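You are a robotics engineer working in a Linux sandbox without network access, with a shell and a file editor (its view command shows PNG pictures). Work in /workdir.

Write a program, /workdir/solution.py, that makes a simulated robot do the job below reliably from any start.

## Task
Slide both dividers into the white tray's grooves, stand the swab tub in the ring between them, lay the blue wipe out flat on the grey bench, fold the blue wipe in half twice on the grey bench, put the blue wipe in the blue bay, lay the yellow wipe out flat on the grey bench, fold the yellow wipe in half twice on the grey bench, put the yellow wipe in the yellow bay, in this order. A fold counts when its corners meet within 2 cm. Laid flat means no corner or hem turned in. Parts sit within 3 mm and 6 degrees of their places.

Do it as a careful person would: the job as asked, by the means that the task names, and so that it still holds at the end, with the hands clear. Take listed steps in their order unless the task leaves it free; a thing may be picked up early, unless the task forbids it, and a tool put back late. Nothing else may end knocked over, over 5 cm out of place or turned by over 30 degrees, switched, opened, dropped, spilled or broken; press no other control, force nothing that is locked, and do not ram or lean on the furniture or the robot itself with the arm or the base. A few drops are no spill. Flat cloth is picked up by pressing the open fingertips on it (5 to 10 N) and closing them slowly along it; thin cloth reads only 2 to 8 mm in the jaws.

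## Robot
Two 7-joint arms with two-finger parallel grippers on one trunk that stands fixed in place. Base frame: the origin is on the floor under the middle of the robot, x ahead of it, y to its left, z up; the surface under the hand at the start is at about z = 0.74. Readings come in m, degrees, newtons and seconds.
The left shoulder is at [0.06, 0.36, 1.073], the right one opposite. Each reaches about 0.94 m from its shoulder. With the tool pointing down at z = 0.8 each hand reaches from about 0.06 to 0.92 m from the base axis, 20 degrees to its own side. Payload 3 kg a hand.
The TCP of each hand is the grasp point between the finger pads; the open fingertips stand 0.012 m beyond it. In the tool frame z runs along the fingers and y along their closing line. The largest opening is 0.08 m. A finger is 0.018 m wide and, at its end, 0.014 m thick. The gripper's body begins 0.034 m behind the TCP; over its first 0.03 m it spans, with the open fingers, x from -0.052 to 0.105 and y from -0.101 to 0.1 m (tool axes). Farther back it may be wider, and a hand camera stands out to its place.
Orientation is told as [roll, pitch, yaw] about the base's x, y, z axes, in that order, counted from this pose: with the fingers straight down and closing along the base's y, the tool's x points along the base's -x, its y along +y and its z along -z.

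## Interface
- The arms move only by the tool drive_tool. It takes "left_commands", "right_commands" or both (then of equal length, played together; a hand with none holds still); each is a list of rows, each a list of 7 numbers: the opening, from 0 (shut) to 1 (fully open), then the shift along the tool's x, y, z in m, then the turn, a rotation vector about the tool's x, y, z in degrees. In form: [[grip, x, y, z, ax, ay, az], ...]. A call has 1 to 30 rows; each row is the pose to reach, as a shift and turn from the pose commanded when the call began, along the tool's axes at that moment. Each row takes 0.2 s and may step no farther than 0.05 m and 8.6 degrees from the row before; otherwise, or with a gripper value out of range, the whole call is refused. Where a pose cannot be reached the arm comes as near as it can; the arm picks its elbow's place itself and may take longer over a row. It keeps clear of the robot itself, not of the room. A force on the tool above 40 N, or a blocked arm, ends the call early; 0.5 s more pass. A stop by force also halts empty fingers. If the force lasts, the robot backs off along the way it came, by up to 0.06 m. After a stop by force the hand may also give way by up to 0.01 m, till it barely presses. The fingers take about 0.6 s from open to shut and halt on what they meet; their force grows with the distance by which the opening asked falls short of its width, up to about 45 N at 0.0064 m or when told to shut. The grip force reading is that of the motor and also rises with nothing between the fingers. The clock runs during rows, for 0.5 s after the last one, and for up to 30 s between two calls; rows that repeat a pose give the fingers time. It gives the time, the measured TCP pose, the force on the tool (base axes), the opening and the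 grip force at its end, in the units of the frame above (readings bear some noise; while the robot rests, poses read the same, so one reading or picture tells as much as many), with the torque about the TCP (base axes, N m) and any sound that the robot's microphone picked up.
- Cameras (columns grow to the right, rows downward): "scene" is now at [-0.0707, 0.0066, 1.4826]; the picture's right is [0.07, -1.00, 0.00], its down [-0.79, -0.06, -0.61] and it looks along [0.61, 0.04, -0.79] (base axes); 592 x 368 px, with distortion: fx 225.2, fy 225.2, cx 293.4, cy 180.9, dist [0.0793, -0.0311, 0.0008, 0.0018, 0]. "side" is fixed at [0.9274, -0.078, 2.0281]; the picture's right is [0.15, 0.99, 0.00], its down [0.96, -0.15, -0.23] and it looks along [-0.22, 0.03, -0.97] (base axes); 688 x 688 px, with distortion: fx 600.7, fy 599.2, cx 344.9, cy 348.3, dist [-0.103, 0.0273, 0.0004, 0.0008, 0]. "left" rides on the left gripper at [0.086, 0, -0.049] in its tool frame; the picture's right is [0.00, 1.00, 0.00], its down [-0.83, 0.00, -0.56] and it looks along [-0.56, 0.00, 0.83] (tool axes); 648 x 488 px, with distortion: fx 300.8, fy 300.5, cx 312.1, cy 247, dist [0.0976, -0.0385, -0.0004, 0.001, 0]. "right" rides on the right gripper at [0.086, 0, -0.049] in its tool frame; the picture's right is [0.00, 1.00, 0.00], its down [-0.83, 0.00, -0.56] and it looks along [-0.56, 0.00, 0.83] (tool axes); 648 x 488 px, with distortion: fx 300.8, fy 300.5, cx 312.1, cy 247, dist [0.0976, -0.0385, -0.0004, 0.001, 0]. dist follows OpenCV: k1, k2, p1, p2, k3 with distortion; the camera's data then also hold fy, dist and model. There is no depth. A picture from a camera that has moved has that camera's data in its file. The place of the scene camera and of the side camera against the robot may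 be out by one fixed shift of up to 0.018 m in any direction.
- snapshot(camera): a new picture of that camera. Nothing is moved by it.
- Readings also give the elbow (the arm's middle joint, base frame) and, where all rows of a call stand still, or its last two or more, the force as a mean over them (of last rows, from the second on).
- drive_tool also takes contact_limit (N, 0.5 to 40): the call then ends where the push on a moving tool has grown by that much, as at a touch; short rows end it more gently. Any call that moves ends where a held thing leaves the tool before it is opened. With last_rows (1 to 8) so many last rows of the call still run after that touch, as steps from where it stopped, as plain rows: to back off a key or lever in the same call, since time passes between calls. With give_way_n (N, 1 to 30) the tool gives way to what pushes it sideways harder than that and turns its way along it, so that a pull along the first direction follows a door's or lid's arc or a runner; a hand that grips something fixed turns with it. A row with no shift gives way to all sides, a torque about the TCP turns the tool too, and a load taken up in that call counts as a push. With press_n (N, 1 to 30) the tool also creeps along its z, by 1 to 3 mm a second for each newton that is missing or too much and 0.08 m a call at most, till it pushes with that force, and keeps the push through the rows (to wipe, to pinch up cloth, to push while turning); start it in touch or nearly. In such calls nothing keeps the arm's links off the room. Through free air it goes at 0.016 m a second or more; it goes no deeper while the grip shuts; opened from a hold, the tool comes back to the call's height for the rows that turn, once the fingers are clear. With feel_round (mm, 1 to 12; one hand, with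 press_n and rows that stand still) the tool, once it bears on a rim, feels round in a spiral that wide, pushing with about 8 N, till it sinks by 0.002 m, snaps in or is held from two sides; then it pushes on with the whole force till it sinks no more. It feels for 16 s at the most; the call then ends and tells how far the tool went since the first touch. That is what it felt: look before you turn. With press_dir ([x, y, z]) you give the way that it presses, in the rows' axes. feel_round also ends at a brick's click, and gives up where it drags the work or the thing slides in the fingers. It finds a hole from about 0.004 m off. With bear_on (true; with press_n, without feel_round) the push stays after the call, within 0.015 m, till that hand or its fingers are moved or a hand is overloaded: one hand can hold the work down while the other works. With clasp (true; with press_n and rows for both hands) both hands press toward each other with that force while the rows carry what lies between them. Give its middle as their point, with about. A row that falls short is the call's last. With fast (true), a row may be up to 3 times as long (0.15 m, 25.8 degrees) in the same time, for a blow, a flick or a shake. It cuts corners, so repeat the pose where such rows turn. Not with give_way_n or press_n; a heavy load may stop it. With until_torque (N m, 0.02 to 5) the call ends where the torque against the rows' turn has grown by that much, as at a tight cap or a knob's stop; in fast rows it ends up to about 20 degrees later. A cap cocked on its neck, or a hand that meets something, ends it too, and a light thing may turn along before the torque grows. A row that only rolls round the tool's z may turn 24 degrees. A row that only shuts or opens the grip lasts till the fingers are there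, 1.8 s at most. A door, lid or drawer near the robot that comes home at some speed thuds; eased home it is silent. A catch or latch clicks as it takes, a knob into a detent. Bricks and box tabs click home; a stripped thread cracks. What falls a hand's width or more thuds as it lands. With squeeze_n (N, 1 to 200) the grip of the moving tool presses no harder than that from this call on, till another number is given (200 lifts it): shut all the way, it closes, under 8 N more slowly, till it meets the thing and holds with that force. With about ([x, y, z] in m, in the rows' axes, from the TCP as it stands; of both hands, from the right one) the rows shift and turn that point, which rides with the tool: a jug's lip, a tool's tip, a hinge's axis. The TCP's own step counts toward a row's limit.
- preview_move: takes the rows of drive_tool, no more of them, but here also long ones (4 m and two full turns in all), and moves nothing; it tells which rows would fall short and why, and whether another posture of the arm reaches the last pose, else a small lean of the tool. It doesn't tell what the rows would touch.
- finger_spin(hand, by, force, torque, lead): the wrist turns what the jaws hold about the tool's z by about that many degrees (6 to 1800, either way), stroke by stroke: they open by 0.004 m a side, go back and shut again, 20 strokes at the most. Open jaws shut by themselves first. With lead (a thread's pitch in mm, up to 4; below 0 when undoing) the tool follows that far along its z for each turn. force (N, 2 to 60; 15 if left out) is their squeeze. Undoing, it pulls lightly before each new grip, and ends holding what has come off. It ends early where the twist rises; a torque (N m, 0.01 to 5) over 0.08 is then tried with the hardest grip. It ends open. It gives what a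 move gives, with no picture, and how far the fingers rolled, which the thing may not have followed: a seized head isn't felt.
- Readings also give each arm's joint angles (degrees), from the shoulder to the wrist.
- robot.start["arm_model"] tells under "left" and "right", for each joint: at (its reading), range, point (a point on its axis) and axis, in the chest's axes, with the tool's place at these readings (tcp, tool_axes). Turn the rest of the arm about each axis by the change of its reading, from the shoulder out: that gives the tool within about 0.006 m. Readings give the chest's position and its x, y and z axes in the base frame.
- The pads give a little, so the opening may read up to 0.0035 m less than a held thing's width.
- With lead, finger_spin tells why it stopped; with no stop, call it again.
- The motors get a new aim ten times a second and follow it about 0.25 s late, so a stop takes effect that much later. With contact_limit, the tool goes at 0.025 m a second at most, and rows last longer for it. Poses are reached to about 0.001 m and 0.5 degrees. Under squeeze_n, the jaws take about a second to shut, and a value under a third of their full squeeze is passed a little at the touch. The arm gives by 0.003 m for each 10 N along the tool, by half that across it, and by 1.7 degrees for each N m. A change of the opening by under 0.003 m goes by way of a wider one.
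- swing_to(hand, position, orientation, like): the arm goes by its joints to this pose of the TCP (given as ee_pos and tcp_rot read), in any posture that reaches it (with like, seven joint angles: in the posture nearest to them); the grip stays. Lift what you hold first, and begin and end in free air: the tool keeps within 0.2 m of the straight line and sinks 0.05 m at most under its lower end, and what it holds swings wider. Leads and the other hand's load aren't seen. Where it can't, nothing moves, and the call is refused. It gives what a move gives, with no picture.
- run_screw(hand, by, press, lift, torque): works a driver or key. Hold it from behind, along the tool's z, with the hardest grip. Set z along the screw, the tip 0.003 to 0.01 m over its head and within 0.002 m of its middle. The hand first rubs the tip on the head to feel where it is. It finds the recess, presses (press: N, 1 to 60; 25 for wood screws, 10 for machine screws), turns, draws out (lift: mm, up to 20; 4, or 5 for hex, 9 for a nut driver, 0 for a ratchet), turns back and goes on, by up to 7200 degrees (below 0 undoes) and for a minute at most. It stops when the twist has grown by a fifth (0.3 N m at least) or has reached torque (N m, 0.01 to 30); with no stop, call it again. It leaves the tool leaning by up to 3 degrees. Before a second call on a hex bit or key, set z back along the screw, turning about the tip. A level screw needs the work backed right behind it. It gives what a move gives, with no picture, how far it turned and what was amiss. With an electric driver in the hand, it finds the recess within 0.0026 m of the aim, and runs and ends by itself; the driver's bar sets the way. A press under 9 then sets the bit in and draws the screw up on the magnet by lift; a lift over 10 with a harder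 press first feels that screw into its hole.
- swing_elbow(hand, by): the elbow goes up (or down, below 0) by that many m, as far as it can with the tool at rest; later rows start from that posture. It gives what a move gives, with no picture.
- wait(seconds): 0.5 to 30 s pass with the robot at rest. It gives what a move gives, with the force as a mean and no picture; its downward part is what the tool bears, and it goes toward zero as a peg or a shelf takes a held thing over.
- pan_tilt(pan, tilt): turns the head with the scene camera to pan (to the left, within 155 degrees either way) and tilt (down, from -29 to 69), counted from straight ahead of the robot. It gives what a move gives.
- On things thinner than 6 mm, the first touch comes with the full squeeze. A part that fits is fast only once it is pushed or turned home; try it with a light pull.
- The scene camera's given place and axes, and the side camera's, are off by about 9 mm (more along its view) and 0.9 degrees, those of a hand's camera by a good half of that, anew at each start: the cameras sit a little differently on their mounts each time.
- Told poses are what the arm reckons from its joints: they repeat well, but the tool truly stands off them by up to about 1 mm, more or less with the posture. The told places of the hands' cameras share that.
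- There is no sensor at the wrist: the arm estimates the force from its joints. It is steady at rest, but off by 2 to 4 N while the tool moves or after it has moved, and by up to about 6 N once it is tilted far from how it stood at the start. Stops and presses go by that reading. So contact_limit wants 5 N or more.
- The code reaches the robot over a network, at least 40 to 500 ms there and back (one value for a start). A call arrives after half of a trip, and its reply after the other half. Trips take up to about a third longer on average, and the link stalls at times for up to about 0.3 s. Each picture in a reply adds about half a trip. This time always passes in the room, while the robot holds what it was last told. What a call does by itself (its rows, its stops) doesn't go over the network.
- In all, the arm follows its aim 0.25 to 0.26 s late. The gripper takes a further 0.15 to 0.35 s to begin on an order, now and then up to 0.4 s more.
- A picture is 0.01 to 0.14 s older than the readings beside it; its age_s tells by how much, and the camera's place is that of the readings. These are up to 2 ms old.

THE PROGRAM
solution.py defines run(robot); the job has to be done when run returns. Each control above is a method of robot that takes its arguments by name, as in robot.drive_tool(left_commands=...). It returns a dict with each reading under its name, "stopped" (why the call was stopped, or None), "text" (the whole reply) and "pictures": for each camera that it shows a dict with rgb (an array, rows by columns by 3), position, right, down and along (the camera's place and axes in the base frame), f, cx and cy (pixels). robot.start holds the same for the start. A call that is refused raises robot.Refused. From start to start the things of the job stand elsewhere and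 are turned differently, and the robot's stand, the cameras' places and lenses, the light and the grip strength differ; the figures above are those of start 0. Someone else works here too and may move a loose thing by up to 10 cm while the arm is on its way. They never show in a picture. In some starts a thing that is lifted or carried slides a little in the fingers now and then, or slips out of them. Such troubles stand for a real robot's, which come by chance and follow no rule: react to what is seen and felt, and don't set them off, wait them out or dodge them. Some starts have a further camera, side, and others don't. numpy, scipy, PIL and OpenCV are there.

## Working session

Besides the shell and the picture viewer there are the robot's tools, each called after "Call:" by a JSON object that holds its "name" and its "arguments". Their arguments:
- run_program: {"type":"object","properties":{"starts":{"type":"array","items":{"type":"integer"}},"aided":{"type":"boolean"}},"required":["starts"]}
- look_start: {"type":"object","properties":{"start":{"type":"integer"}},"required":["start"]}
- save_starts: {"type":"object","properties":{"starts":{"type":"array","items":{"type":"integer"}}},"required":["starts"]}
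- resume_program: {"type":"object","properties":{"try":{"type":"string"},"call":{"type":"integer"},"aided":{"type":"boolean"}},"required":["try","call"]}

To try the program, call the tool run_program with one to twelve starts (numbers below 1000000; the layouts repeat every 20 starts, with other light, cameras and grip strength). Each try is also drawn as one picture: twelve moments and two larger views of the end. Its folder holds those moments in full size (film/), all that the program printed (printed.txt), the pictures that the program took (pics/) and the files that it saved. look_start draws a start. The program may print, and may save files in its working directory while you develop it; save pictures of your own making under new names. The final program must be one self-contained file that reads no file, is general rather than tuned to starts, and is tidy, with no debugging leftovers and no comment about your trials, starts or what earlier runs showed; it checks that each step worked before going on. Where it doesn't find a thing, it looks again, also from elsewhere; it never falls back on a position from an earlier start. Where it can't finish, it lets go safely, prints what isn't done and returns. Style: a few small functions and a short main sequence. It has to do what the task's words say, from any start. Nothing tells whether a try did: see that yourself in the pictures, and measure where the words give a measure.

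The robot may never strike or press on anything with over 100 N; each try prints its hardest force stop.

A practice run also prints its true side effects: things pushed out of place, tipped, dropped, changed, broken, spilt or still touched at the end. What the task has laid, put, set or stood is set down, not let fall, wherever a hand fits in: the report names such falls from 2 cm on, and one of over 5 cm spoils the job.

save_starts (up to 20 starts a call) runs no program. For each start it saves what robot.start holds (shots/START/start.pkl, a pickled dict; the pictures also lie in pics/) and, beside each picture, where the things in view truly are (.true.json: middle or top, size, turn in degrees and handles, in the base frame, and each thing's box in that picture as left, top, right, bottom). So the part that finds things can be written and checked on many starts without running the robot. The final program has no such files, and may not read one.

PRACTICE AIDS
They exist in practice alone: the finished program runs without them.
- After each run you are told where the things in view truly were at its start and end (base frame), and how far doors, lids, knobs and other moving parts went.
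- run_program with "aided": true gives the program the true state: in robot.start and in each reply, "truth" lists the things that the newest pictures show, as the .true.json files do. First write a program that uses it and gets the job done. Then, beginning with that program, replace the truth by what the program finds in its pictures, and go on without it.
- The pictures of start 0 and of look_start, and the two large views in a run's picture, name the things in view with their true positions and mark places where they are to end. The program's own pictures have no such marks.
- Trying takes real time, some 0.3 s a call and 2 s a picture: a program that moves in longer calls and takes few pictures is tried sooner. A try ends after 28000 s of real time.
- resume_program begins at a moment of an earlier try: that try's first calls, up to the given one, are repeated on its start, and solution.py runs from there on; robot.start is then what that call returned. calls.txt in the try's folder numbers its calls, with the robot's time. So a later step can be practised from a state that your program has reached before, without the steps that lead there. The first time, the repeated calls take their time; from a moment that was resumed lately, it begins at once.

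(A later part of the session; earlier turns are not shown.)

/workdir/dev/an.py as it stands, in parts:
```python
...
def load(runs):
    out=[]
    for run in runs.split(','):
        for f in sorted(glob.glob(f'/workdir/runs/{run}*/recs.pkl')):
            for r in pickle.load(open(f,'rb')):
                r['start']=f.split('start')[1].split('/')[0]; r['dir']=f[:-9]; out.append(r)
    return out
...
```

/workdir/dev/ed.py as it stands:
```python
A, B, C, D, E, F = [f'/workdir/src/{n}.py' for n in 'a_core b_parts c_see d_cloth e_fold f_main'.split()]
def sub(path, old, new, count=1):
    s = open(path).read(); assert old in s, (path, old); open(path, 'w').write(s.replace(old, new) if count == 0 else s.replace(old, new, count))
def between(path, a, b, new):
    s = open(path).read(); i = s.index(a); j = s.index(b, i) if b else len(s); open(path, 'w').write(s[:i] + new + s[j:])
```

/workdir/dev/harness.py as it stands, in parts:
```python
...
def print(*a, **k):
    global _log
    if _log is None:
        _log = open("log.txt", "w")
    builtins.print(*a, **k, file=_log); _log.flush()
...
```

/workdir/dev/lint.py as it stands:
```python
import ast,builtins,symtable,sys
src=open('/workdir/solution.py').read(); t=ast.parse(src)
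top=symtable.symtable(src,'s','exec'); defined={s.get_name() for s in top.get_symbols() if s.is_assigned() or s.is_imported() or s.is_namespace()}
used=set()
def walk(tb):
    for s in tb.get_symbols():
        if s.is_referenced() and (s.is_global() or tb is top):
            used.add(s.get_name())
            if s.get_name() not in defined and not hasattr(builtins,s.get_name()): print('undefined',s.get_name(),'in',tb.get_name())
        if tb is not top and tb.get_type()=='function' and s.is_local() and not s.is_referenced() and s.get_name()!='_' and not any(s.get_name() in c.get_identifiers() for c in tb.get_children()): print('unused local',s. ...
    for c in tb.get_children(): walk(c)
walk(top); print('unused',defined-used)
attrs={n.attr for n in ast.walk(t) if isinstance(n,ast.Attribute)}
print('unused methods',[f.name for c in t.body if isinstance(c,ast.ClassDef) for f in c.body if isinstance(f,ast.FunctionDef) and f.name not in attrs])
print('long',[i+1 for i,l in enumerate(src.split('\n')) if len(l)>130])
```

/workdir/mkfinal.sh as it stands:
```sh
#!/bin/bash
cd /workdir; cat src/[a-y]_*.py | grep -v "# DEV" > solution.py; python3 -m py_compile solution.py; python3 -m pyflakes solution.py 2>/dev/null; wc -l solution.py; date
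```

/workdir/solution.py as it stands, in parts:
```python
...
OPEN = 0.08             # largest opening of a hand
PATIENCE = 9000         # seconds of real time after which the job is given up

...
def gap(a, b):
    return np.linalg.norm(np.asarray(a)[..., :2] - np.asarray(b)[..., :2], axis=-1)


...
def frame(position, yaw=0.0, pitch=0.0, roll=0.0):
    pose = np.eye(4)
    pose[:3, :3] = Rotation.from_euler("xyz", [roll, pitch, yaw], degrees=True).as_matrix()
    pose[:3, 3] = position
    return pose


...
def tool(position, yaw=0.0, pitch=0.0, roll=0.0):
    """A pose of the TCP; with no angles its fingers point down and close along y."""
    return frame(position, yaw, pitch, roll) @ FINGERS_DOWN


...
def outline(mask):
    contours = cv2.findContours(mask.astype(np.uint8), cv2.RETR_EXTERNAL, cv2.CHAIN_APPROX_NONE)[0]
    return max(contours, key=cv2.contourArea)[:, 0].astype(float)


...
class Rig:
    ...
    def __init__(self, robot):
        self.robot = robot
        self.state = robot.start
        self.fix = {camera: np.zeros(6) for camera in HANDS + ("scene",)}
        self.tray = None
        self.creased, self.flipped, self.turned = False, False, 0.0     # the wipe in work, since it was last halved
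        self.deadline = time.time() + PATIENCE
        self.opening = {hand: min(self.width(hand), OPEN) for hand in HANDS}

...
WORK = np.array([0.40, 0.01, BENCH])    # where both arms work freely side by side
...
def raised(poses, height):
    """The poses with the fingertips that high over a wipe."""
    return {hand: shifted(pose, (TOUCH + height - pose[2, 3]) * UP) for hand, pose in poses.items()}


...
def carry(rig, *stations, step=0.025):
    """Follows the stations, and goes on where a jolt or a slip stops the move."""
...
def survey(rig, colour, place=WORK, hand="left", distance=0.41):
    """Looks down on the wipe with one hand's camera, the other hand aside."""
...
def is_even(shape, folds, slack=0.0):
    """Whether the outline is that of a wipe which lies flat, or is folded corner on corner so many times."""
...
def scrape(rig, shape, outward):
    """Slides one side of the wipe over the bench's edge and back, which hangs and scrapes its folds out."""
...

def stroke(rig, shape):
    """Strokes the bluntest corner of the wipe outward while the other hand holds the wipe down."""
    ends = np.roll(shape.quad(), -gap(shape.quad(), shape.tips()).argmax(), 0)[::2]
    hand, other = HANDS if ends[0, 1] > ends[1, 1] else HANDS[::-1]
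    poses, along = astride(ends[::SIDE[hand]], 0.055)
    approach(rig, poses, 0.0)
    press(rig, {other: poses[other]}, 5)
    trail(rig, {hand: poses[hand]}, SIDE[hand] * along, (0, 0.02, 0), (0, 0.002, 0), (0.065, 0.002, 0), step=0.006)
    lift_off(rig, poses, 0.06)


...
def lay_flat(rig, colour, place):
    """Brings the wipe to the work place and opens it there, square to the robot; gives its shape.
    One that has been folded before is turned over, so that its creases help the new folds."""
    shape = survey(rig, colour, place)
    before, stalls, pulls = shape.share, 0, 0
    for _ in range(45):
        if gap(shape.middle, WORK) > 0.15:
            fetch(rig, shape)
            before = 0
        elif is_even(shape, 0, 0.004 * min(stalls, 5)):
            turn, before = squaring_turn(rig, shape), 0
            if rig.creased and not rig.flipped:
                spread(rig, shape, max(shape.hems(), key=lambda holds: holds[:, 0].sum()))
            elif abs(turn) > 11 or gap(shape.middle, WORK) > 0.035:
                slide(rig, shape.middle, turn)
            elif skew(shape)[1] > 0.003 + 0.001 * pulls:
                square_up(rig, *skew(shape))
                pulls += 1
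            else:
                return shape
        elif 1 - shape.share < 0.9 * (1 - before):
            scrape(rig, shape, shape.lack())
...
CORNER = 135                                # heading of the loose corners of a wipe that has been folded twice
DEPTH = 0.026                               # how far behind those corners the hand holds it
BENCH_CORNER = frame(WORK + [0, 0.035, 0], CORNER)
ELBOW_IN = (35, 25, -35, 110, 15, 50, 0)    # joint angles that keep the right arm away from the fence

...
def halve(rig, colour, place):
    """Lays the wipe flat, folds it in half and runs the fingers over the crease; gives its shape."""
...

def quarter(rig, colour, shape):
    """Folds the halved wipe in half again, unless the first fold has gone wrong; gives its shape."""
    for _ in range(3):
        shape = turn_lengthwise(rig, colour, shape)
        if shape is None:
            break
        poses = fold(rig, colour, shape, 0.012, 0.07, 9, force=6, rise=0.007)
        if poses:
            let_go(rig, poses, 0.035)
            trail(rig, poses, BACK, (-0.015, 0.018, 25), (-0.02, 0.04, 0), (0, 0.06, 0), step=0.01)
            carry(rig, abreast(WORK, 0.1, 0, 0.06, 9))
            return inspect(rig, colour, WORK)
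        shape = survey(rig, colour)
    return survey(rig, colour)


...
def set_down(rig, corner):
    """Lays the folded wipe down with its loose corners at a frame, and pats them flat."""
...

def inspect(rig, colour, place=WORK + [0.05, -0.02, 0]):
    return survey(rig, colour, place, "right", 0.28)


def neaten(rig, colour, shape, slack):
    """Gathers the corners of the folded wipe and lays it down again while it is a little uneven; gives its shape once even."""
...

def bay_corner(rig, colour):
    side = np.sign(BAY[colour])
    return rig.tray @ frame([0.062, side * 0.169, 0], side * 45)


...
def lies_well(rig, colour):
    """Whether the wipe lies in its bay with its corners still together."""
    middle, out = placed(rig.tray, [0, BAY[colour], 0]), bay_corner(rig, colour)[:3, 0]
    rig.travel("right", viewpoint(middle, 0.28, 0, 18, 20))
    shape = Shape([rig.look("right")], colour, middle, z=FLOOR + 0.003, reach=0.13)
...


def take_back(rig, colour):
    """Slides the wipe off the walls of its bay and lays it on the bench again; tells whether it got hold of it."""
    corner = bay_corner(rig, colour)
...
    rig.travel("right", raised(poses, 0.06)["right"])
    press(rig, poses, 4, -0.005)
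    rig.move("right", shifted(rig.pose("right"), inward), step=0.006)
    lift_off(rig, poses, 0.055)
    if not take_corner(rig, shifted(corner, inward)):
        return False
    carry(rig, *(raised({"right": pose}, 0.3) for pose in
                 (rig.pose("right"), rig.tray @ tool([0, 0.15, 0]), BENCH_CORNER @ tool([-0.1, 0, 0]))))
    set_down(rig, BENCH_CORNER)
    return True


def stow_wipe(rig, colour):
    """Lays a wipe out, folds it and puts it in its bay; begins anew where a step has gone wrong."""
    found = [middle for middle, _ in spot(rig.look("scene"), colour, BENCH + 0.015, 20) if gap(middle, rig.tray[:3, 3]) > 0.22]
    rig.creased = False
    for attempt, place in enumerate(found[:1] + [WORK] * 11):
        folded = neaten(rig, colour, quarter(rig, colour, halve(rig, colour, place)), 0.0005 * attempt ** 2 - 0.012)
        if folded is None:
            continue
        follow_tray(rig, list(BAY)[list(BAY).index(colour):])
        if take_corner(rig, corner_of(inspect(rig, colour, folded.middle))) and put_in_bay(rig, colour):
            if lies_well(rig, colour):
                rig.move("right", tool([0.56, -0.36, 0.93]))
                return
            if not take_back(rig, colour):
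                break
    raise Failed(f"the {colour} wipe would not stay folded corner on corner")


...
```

View /workdir/v/a.png

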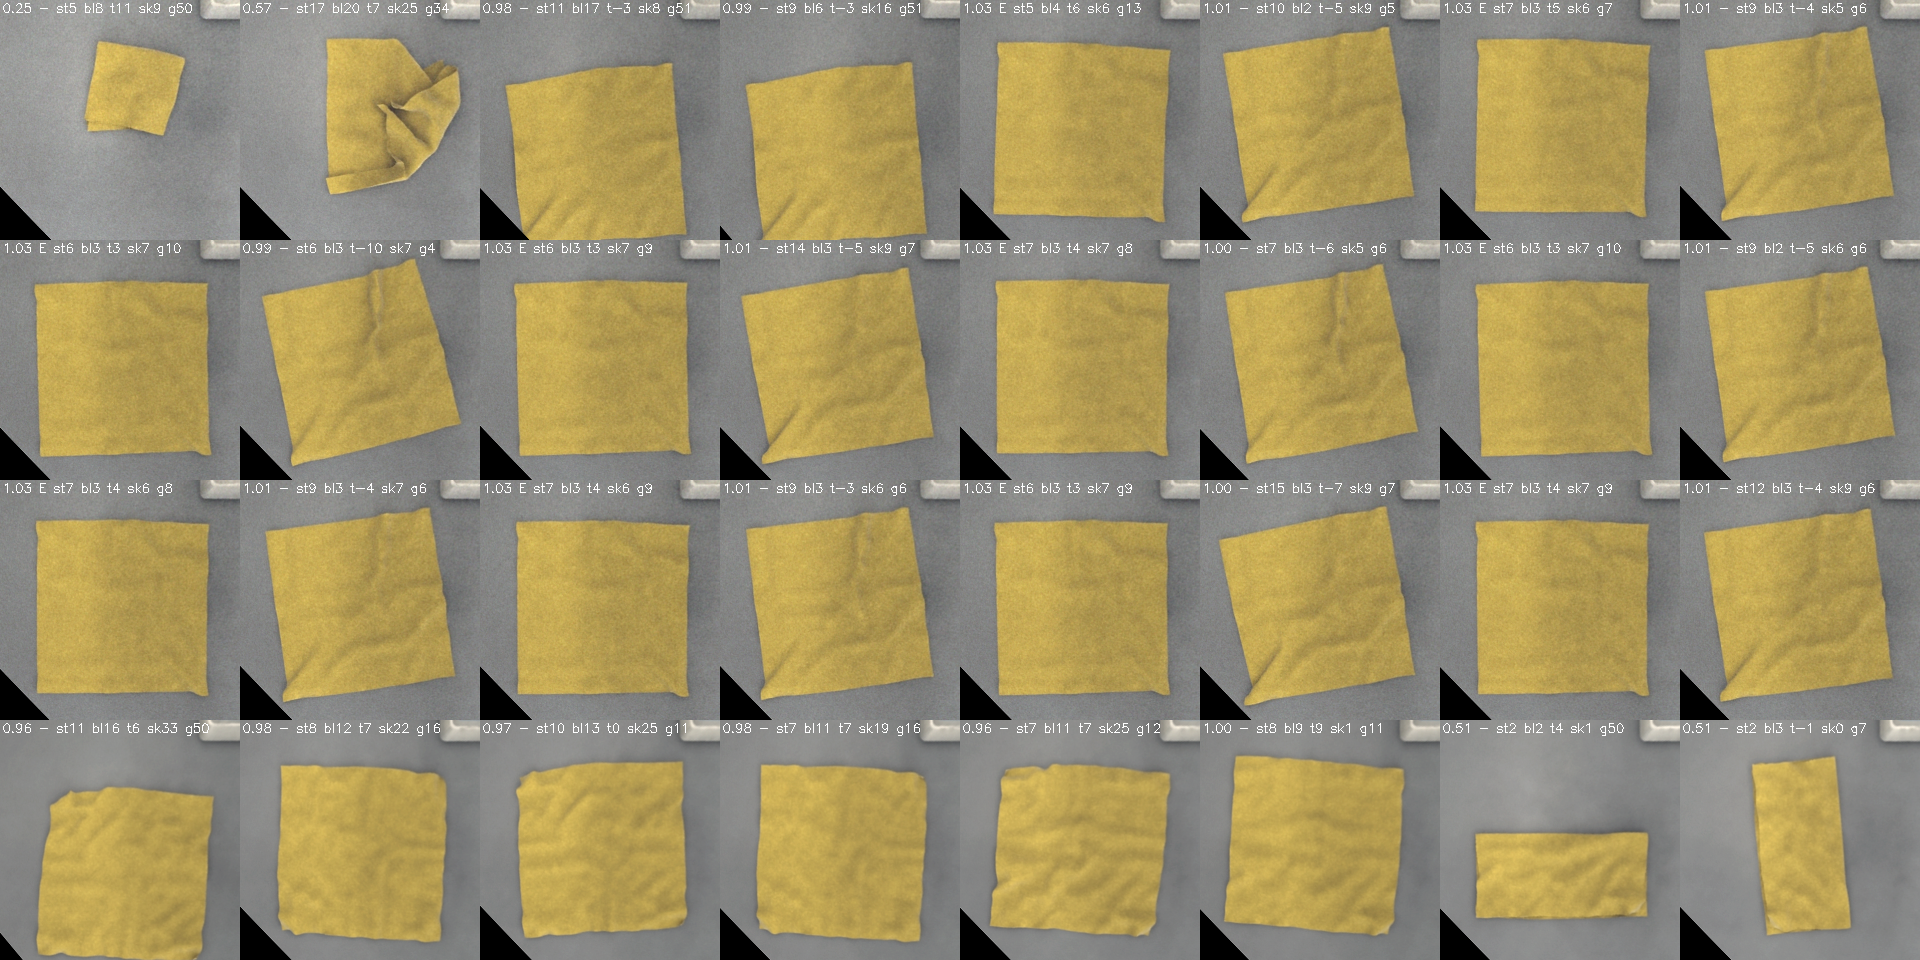

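```bash
cd /workdir/dev; python3 - <<'E'
import pickle
print([ (r[1],round(r[4],2),round(r[5])) for r in pickle.load(open('t40.pkl','rb')) if r[0]=='bay' and (r[4]>0.16 or r[5]>40)])
E
PYTHONPATH=. python3 - <<'E'
from ed import *
sub(A,'PATIENCE = 9000 ','PATIENCE = 3400 ')
sub(D,'before, stalls, pulls = shape.share, 0, 0','before, stalls, strokes, pulls = shape.share, 0, 0, 0')
sub(D,'0.004 * min(stalls, 5)','0.005 * min(strokes, 4)')
sub(D,'''            stroke(rig, shape)
            stalls += 1''','''            stroke(rig, shape)
            stalls, strokes = stalls + 1, strokes + 1''')
sub(D,'''            elif abs(turn) > 11 or gap(shape.middle, WORK) > 0.035:''','''            elif abs(turn) > 50:
                scrape(rig, shape, 180 - turn)
                rig.creased = False
            elif abs(turn) > 11 or gap(shape.middle, WORK) > 0.035:''')
sub(A,'''        self.creased, self.flipped, self.turned = False, False, 0.0     # the wipe in work, since it was last halved
''','''        self.creased = False                    # whether the wipe in work has old creases to be allowed for
        self.flipped, self.turned = False, 0.0  # what has been done to it since it got them
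''')
between(E,'def inspect(','def bay_corner(','')
sub(E,'def quarter(','''def inspect(rig, colour, place):
    return survey(rig, colour, place, "right", 0.28)


def quarter(''')
sub(E,'''        folded = neaten(rig, colour, quarter(rig, colour, halve(rig, colour, place)), 0.0005 * attempt ** 2 - 0.012)
        if folded is None:''','''        folded = quarter(rig, colour, halve(rig, colour, place))
        if not is_even(folded, 2, 0.0005 * attempt ** 2 - 0.008):''')
sub(E,'BENCH_CORNER = frame(WORK + [0, 0.035, 0], CORNER)\n','')
sub(E,'''    carry(rig, *(raised({"right": pose}, 0.3) for pose in
                 (rig.pose("right"), rig.tray @ tool([0, 0.15, 0]), BENCH_CORNER @ tool([-0.1, 0, 0]))))
    set_down(rig, BENCH_CORNER)''','''    goal = frame(WORK + [0, 0.035, 0], CORNER)
    carry(rig, *(raised({"right": pose}, 0.3)
                 for pose in (rig.pose("right"), rig.tray @ tool([0, 0.15, 0]), goal @ tool([-0.1, 0, 0]))))
    set_down(rig, goal)''')
sub(E,'''    """Whether the wipe lies in its bay with its corners still together."""''','''    """Whether the wipe lies in its bay with its corners still together; the bay's label adds to its outline."""''')
sub(E,'is_even(shape, 2, 0.175) and shape.share < 0.282','is_even(shape, 2, 0.25) and shape.share < 0.31')
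E
cd ..; ./mkfinal.sh; python3 dev/lint.py | grep -v "unused local"; diff final_v1.py solution.py; cp solution.py final_v2.py; cp -r src src_v15
```

```text
[('061_start162', np.float64(0.18), 21), ('068_start162', np.float64(0.08), 45), ('068_start162', np.float64(0.2), 100), ('068_start166', 0.18, 22)]
1225 solution.py
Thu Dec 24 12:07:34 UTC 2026
unused {'run'}
unused methods ['__init__', '__init__', '__init__']
long []
20c20
< PATIENCE = 9000         # seconds of real time after which the job is given up
---
> PATIENCE = 3400         # seconds of real time after which the job is given up
208c208,209
<         self.creased, self.flipped, self.turned = False, False, 0.0     # the wipe in work, since it was last halved
---
>         self.creased = False                    # whether the wipe in work has old creases to be allowed for
>         self.flipped, self.turned = False, 0.0  # what has been done to it since it got them
976c977
<     before, stalls, pulls = shape.share, 0, 0
---
>     before, stalls, strokes, pulls = shape.share, 0, 0, 0
981c982
<         elif is_even(shape, 0, 0.004 * min(stalls, 5)):
---
>         elif is_even(shape, 0, 0.005 * min(strokes, 4)):
984a986,988
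>             elif abs(turn) > 50:
>                 scrape(rig, shape, 180 - turn)
>                 rig.creased = False
997c1001
<             stalls += 1
---
>             stalls, strokes = stalls + 1, strokes + 1
1014d1017
< BENCH_CORNER = frame(WORK + [0, 0.035, 0], CORNER)
1078a1082,1085
> def inspect(rig, colour, place):
>     return survey(rig, colour, place, "right", 0.28)
> 
> 
1131,1145d1137
< def inspect(rig, colour, place=WORK + [0.05, -0.02, 0]):
<     return survey(rig, colour, place, "right", 0.28)
< 
< 
< def neaten(rig, colour, shape, slack):
<     """Gathers the corners of the folded wipe and lays it down again while it is a little uneven; gives its shape once even."""
<     for curable in (0.16, 0.06):
<         if is_even(shape, 2, slack) or not is_even(shape, 2, curable):
<             break
<         if take_corner(rig, corner_of(shape)):
<             set_down(rig, BENCH_CORNER)
<         shape = inspect(rig, colour)
<     return shape if is_even(shape, 2, slack) else None
< 
< 
1164c1156
<     """Whether the wipe lies in its bay with its corners still together."""
---
>     """Whether the wipe lies in its bay with its corners still together; the bay's label adds to its outline."""
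1168c1160
<     return is_even(shape, 2, 0.175) and shape.share < 0.282 and gap(max(shape.quad(), key=out.dot), shape.rim).min() < 0.009
---
>     return is_even(shape, 2, 0.25) and shape.share < 0.31 and gap(max(shape.quad(), key=out.dot), shape.rim).min() < 0.009
1181,1183c1173,1176
<     carry(rig, *(raised({"right": pose}, 0.3) for pose in
<                  (rig.pose("right"), rig.tray @ tool([0, 0.15, 0]), BENCH_CORNER @ tool([-0.1, 0, 0]))))
<     set_down(rig, BENCH_CORNER)
---
>     goal = frame(WORK + [0, 0.035, 0], CORNER)
>     carry(rig, *(raised({"right": pose}, 0.3)
>                  for pose in (rig.pose("right"), rig.tray @ tool([0, 0.15, 0]), goal @ tool([-0.1, 0, 0]))))
>     set_down(rig, goal)
1192,1193c1185,1186
<         folded = neaten(rig, colour, quarter(rig, colour, halve(rig, colour, place)), 0.0005 * attempt ** 2 - 0.012)
<         if folded is None:
---
>         folded = quarter(rig, colour, halve(rig, colour, place))
>         if not is_even(folded, 2, 0.0005 * attempt ** 2 - 0.008):
```

```bash
cd /workdir; grep -n "is_even(shape, 2" src/*.py; grep -n "PATIENCE" src/*.py; diff solution.py final_v2.py && echo same; wc -l solution.py
```

```text
src/e_fold.py:159:    return is_even(shape, 2, 0.25) and shape.share < 0.31 and gap(max(shape.quad(), key=out.dot), shape.rim).min() < 0.009
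src/a_core.py:20:PATIENCE = 3400         # seconds of real time after which the job is given up
src/a_core.py:210:        self.deadline = time.time() + PATIENCE
same
1225 solution.py
```

```bash
cd /workdir; sed -n 1,260p src/e_fold.py
```

```text
# ---------------------------------------------------------------- folding and stowing a wipe

BACK = way(180)
CORNER = 135                                # heading of the loose corners of a wipe that has been folded twice
DEPTH = 0.026                               # how far behind those corners the hand holds it
ELBOW_IN = (35, 25, -35, 110, 15, 50, 0)    # joint angles that keep the right arm away from the fence


def crease(shape, inset):
    """Middle, half length and facing of the line across the wipe on which the hands take it."""
    (right, left), _ = midlines(shape.quad())
    return (left + right) / 2, max(gap(left, right) / 2 - inset, NEAREST), heading(left - right) - 90


def sight(rig, colour, shape, opening, lean):
    """Brings both hands over the wipe and sees it anew from both sides; gives nothing if it has been moved."""
    middle, _, facing = crease(shape, 0)
    approach(rig, abreast(middle, 0.083, facing, lean=lean), opening, 0.125)
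    seen = Shape([rig.look(hand) for hand in HANDS], colour, middle, rig.tray, reach=0.17)
    return seen if gap(seen.quad()[:, None], shape.quad()).min(1).max() < 0.015 else None


def fold(rig, colour, shape, inset, opening, lean=0, **style):
    """Lifts the wipe by its middle line, so that it hangs in half, draws it back up over the bench's edge and
    lowers it; gives the poses over which the hands then hold it, or nothing if they did not get hold of it."""
    n = 1 + (lean > 0); begin(f"F{n}", op=opening); rec("far", shape)  # DEV
    shape = sight(rig, colour, shape, opening, lean)
    if shape is None:
        return None
    middle, half, facing = crease(shape, inset)
    pair_up(rec("pre", shape, mid=middle, facing=facing + 180), middle, facing + 180, n)  # DEV
    if not take_up(rig, abreast(middle, half, facing, lean=lean), opening, 0.00175, **style):
        carry(rig, abreast(WORK, 0.1, 0, 0.06, lean))
        return None
    poses = abreast(WORK + [0.08 - 0.65 * half, 0, 0], half, 0, lean=lean)
    over = poses["left"][0, 3] - EDGE + 0.02
    trail(rig, poses, BACK, (0.05, 0.125, 0))
    rec("hang")  # DEV
    trail(rig, poses, BACK, (0.07, 0.135, 25), (0.13, 0.135, 50), (over, 0.13, 50), (over, 0.083, 50), step=0.025)
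    trail(rig, poses, BACK, (over - 0.055, 0.07, 50), (0.13, 0.052, 48), (0.06, 0.045, 44), (0.04, 0.034, 37), (0.02, 0.018, 25))
    return poses


def halve(rig, colour, place):
    """Lays the wipe flat, folds it in half and runs the fingers over the crease; gives its shape."""
    for opening in (0.03, 0.035, 0.035, 0.04):
        shape = lay_flat(rig, colour, place)
        poses = fold(rig, colour, shape, 0.022, opening)
        if poses:
            rig.creased, rig.flipped, rig.turned = True, False, 0.0
            trail(rig, poses, BACK, (0.01, 0.006, 0))
            let_go(rig, poses, 0.035)
            trail(rig, poses, BACK, (-0.019, 0.006, 0), *[(-0.019, 0.002, 0)] * 2, (-0.019, 0.06, 0), step=0.01)
            break
        place = WORK
    shape = survey(rig, colour); rec("post", shape); return shape  # DEV
    return survey(rig, colour)


def turn_lengthwise(rig, colour, shape):
    """Turns the halved wipe till its loose edges are to the left; gives its shape, if it is still even."""
    for _ in range(4):
        if not is_even(shape, 1, 0.02):
            break
        across, _ = sorted(midlines(shape.quad()), key=lambda line: gap(*line))
        facing = wrap(heading(across[1] - across[0]) - 120, 180) + 30
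        if -8 < facing < 15 and gap(shape.middle, WORK) < 0.04:
            return shape
        slide(rig, across.mean(0), 4 - facing)
        shape = survey(rig, colour)
    return None


def inspect(rig, colour, place):
    return survey(rig, colour, place, "right", 0.28)


def quarter(rig, colour, shape):
    """Folds the halved wipe in half again, unless the first fold has gone wrong; gives its shape."""
    for _ in range(3):
        shape = turn_lengthwise(rig, colour, shape)
        if shape is None:
            break
        poses = fold(rig, colour, shape, 0.012, 0.07, 9, force=6, rise=0.007)
        if poses:
            let_go(rig, poses, 0.035)
            trail(rig, poses, BACK, (-0.015, 0.018, 25), (-0.02, 0.04, 0), (0, 0.06, 0), step=0.01)
            carry(rig, abreast(WORK, 0.1, 0, 0.06, 9))
            shape = inspect(rig, colour, WORK); rec("post", shape, back=way(180)); return shape  # DEV
            return inspect(rig, colour, WORK)
        shape = survey(rig, colour)
    return survey(rig, colour)


def corner_of(shape):
    """The frame at the loose corners of a folded wipe on the bench, its x pointing out over them."""
    quad = shape.quad()
    quad = np.roll(quad, -(quad @ way(CORNER)).argmax(), 0)
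    out = unit(unit(quad[0] - quad[1]) + unit(quad[0] - quad[3]))
    behind = (shape.rim @ out).max() + 0.003 - shape.rim @ out
    rec("pre", shape, back=out, over=quad[0] @ out - (shape.rim @ out).max())  # DEV
    return frame(at_height(shape.rim[np.abs(behind - DEPTH) < 0.01].mean(0), BENCH) + DEPTH * out, heading(out))


def take_corner(rig, corner):
    """Shuts the right hand round the four loose corners, which gathers them, and lifts the wipe if it has them all."""
    for depth, force in ((DEPTH, 0.5), (DEPTH + 0.012, 0.5), (DEPTH + 0.02, 8)):
        poses = {"right": corner @ tool([-depth, 0, 0])}
        approach(rig, poses, OPEN)
        pinch(rig, poses, force, BENCH + 0.003 - corner[2, 3], 0.0039)
        rec("shut", widths=np.array([rig.width("right")]), back=corner[:3, 0]); RECS[-1]["depth"] = depth  # DEV
        if rig.width("right") > 0.0025:
            trail(rig, poses, -corner[:3, 0], (0.012, 0.04, 0), (0.06, 0.16, 0))
            return rig.width("right") > 0.001
        let_go(rig, poses, OPEN)
        lift_off(rig, poses, 0.055)
    return False


def set_down(rig, corner):
    """Lays the folded wipe down with its loose corners at a frame, and pats them flat."""
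    poses, back, floor = {"right": corner @ tool([-DEPTH, 0, 0])}, -corner[:3, 0], corner[2, 3] - BENCH
    trail(rig, poses, back, (0.045, 0.15, 0), (0.04, 0.085, 0), (0.02, 0.045, -12.5),
          (0, floor + 0.028, -25), (0, floor + 0.02, -25))
    let_go(rig, poses, 0.035)
    rig.opening["right"] = 0.052
    trail(rig, poses, back, (0, floor + 0.025, -25), *[(0, 0.045, -12.5)] * 3, (0, 0.08, 0), (0.055, 0.08, 0))
    rec("off", back=-back)  # DEV
    rig.grip(poses, 0.0)
    trail(rig, poses, back, *((behind, floor + height, 0) for behind in (0.05, 0.038, 0.026, 0.013, 0, -0.012)
                              for height in (0.034, 0.012, 0.002, 0.002, 0.034)), (-0.012, 0.06, 0), step=0.022)


def bay_corner(rig, colour):
    side = np.sign(BAY[colour])
    return rig.tray @ frame([0.062, side * 0.169, 0], side * 45)


def put_in_bay(rig, colour):
    """Takes the held wipe high over the tray's parts and lays it in its bay; tells whether it stayed in the hand."""
    corner = bay_corner(rig, colour)
    carry(rig, raised({"right": rig.pose("right")}, 0.2), raised({"right": rig.tray @ tool([0, 0.15, 0])}, 0.25))
    rig.repose("right", ELBOW_IN)
    carry(rig, raised({"right": corner @ tool([-0.07, 0, 0])}, 0.25))
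    held = rig.width("right") > 0.001
    if held:
        set_down(rig, corner)
    return held


def lies_well(rig, colour):
    """Whether the wipe lies in its bay with its corners still together; the bay's label adds to its outline."""
    middle, out = placed(rig.tray, [0, BAY[colour], 0]), bay_corner(rig, colour)[:3, 0]
    rig.travel("right", viewpoint(middle, 0.28, 0, 18, 20))
    shape = Shape([rig.look("right")], colour, middle, z=FLOOR + 0.003, reach=0.13)
    rec("post", shape, back=out)  # DEV
    return is_even(shape, 2, 0.25) and shape.share < 0.31 and gap(max(shape.quad(), key=out.dot), shape.rim).min() < 0.009


def take_back(rig, colour):
    """Slides the wipe off the walls of its bay and lays it on the bench again; tells whether it got hold of it."""
    corner = bay_corner(rig, colour)
    poses, inward = {"right": corner @ tool([-0.052, 0, 0])}, -0.0225 * corner[:3, 0]
    begin("back"); rec("pre", back=corner[:3, 0])  # DEV
    rig.travel("right", raised(poses, 0.06)["right"])
    press(rig, poses, 4, -0.005)
    rig.move("right", shifted(rig.pose("right"), inward), step=0.006)
    lift_off(rig, poses, 0.055)
    rec("slid", back=corner[:3, 0], look=["right"])  # DEV
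    if not take_corner(rig, shifted(corner, inward)):
        return False
    goal = frame(WORK + [0, 0.035, 0], CORNER)
    carry(rig, *(raised({"right": pose}, 0.3)
                 for pose in (rig.pose("right"), rig.tray @ tool([0, 0.15, 0]), goal @ tool([-0.1, 0, 0]))))
    set_down(rig, goal)
    return True


def stow_wipe(rig, colour):
    """Lays a wipe out, folds it and puts it in its bay; begins anew where a step has gone wrong."""
    found = [middle for middle, _ in spot(rig.look("scene"), colour, BENCH + 0.015, 20) if gap(middle, rig.tray[:3, 3]) > 0.22]
    V["colour"] = colour; V["cycle"] = V.get("cycle", -1) + 1; ev("CYCLE")  # DEV
    rig.creased = False
    for attempt, place in enumerate(found[:1] + [WORK] * 11):
        folded = quarter(rig, colour, halve(rig, colour, place))
        if not is_even(folded, 2, 0.0005 * attempt ** 2 - 0.008):
            ev("BAD3")  # DEV
            continue
        follow_tray(rig, list(BAY)[list(BAY).index(colour):])
        begin("bay")  # DEV
        if take_corner(rig, corner_of(inspect(rig, colour, folded.middle))) and put_in_bay(rig, colour):
            if lies_well(rig, colour):
                rig.move("right", tool([0.56, -0.36, 0.93]))
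                return
            if not take_back(rig, colour):
                break
    raise Failed(f"the {colour} wipe would not stay folded corner on corner")
```

```bash
cd /workdir; sed -i 's/is_even(shape, 2, 0.25) and/is_even(shape, 2, 0.195) and/' src/e_fold.py && ./mkfinal.sh && python3 dev/lint.py | grep -v "unused local"; cp solution.py final_v2.py; python3 -c "import ast;ast.parse(open('solution.py').read())"; grep -n "PATIENCE\|0.195" solution.py
```

```text
1225 solution.py
unused {'run'}
unused methods ['__init__', '__init__', '__init__']
long []
20:PATIENCE = 3400         # seconds of real time after which the job is given up
210:        self.deadline = time.time() + PATIENCE
449:    return (np.abs(placed(np.linalg.inv(tray), point)[..., :2]) < (0.09, 0.195)).all(-1)
1160:    return is_even(shape, 2, 0.195) and shape.share < 0.31 and gap(max(shape.quad(), key=out.dot), shape.rim).min() < 0.009
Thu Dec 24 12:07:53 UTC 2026
```

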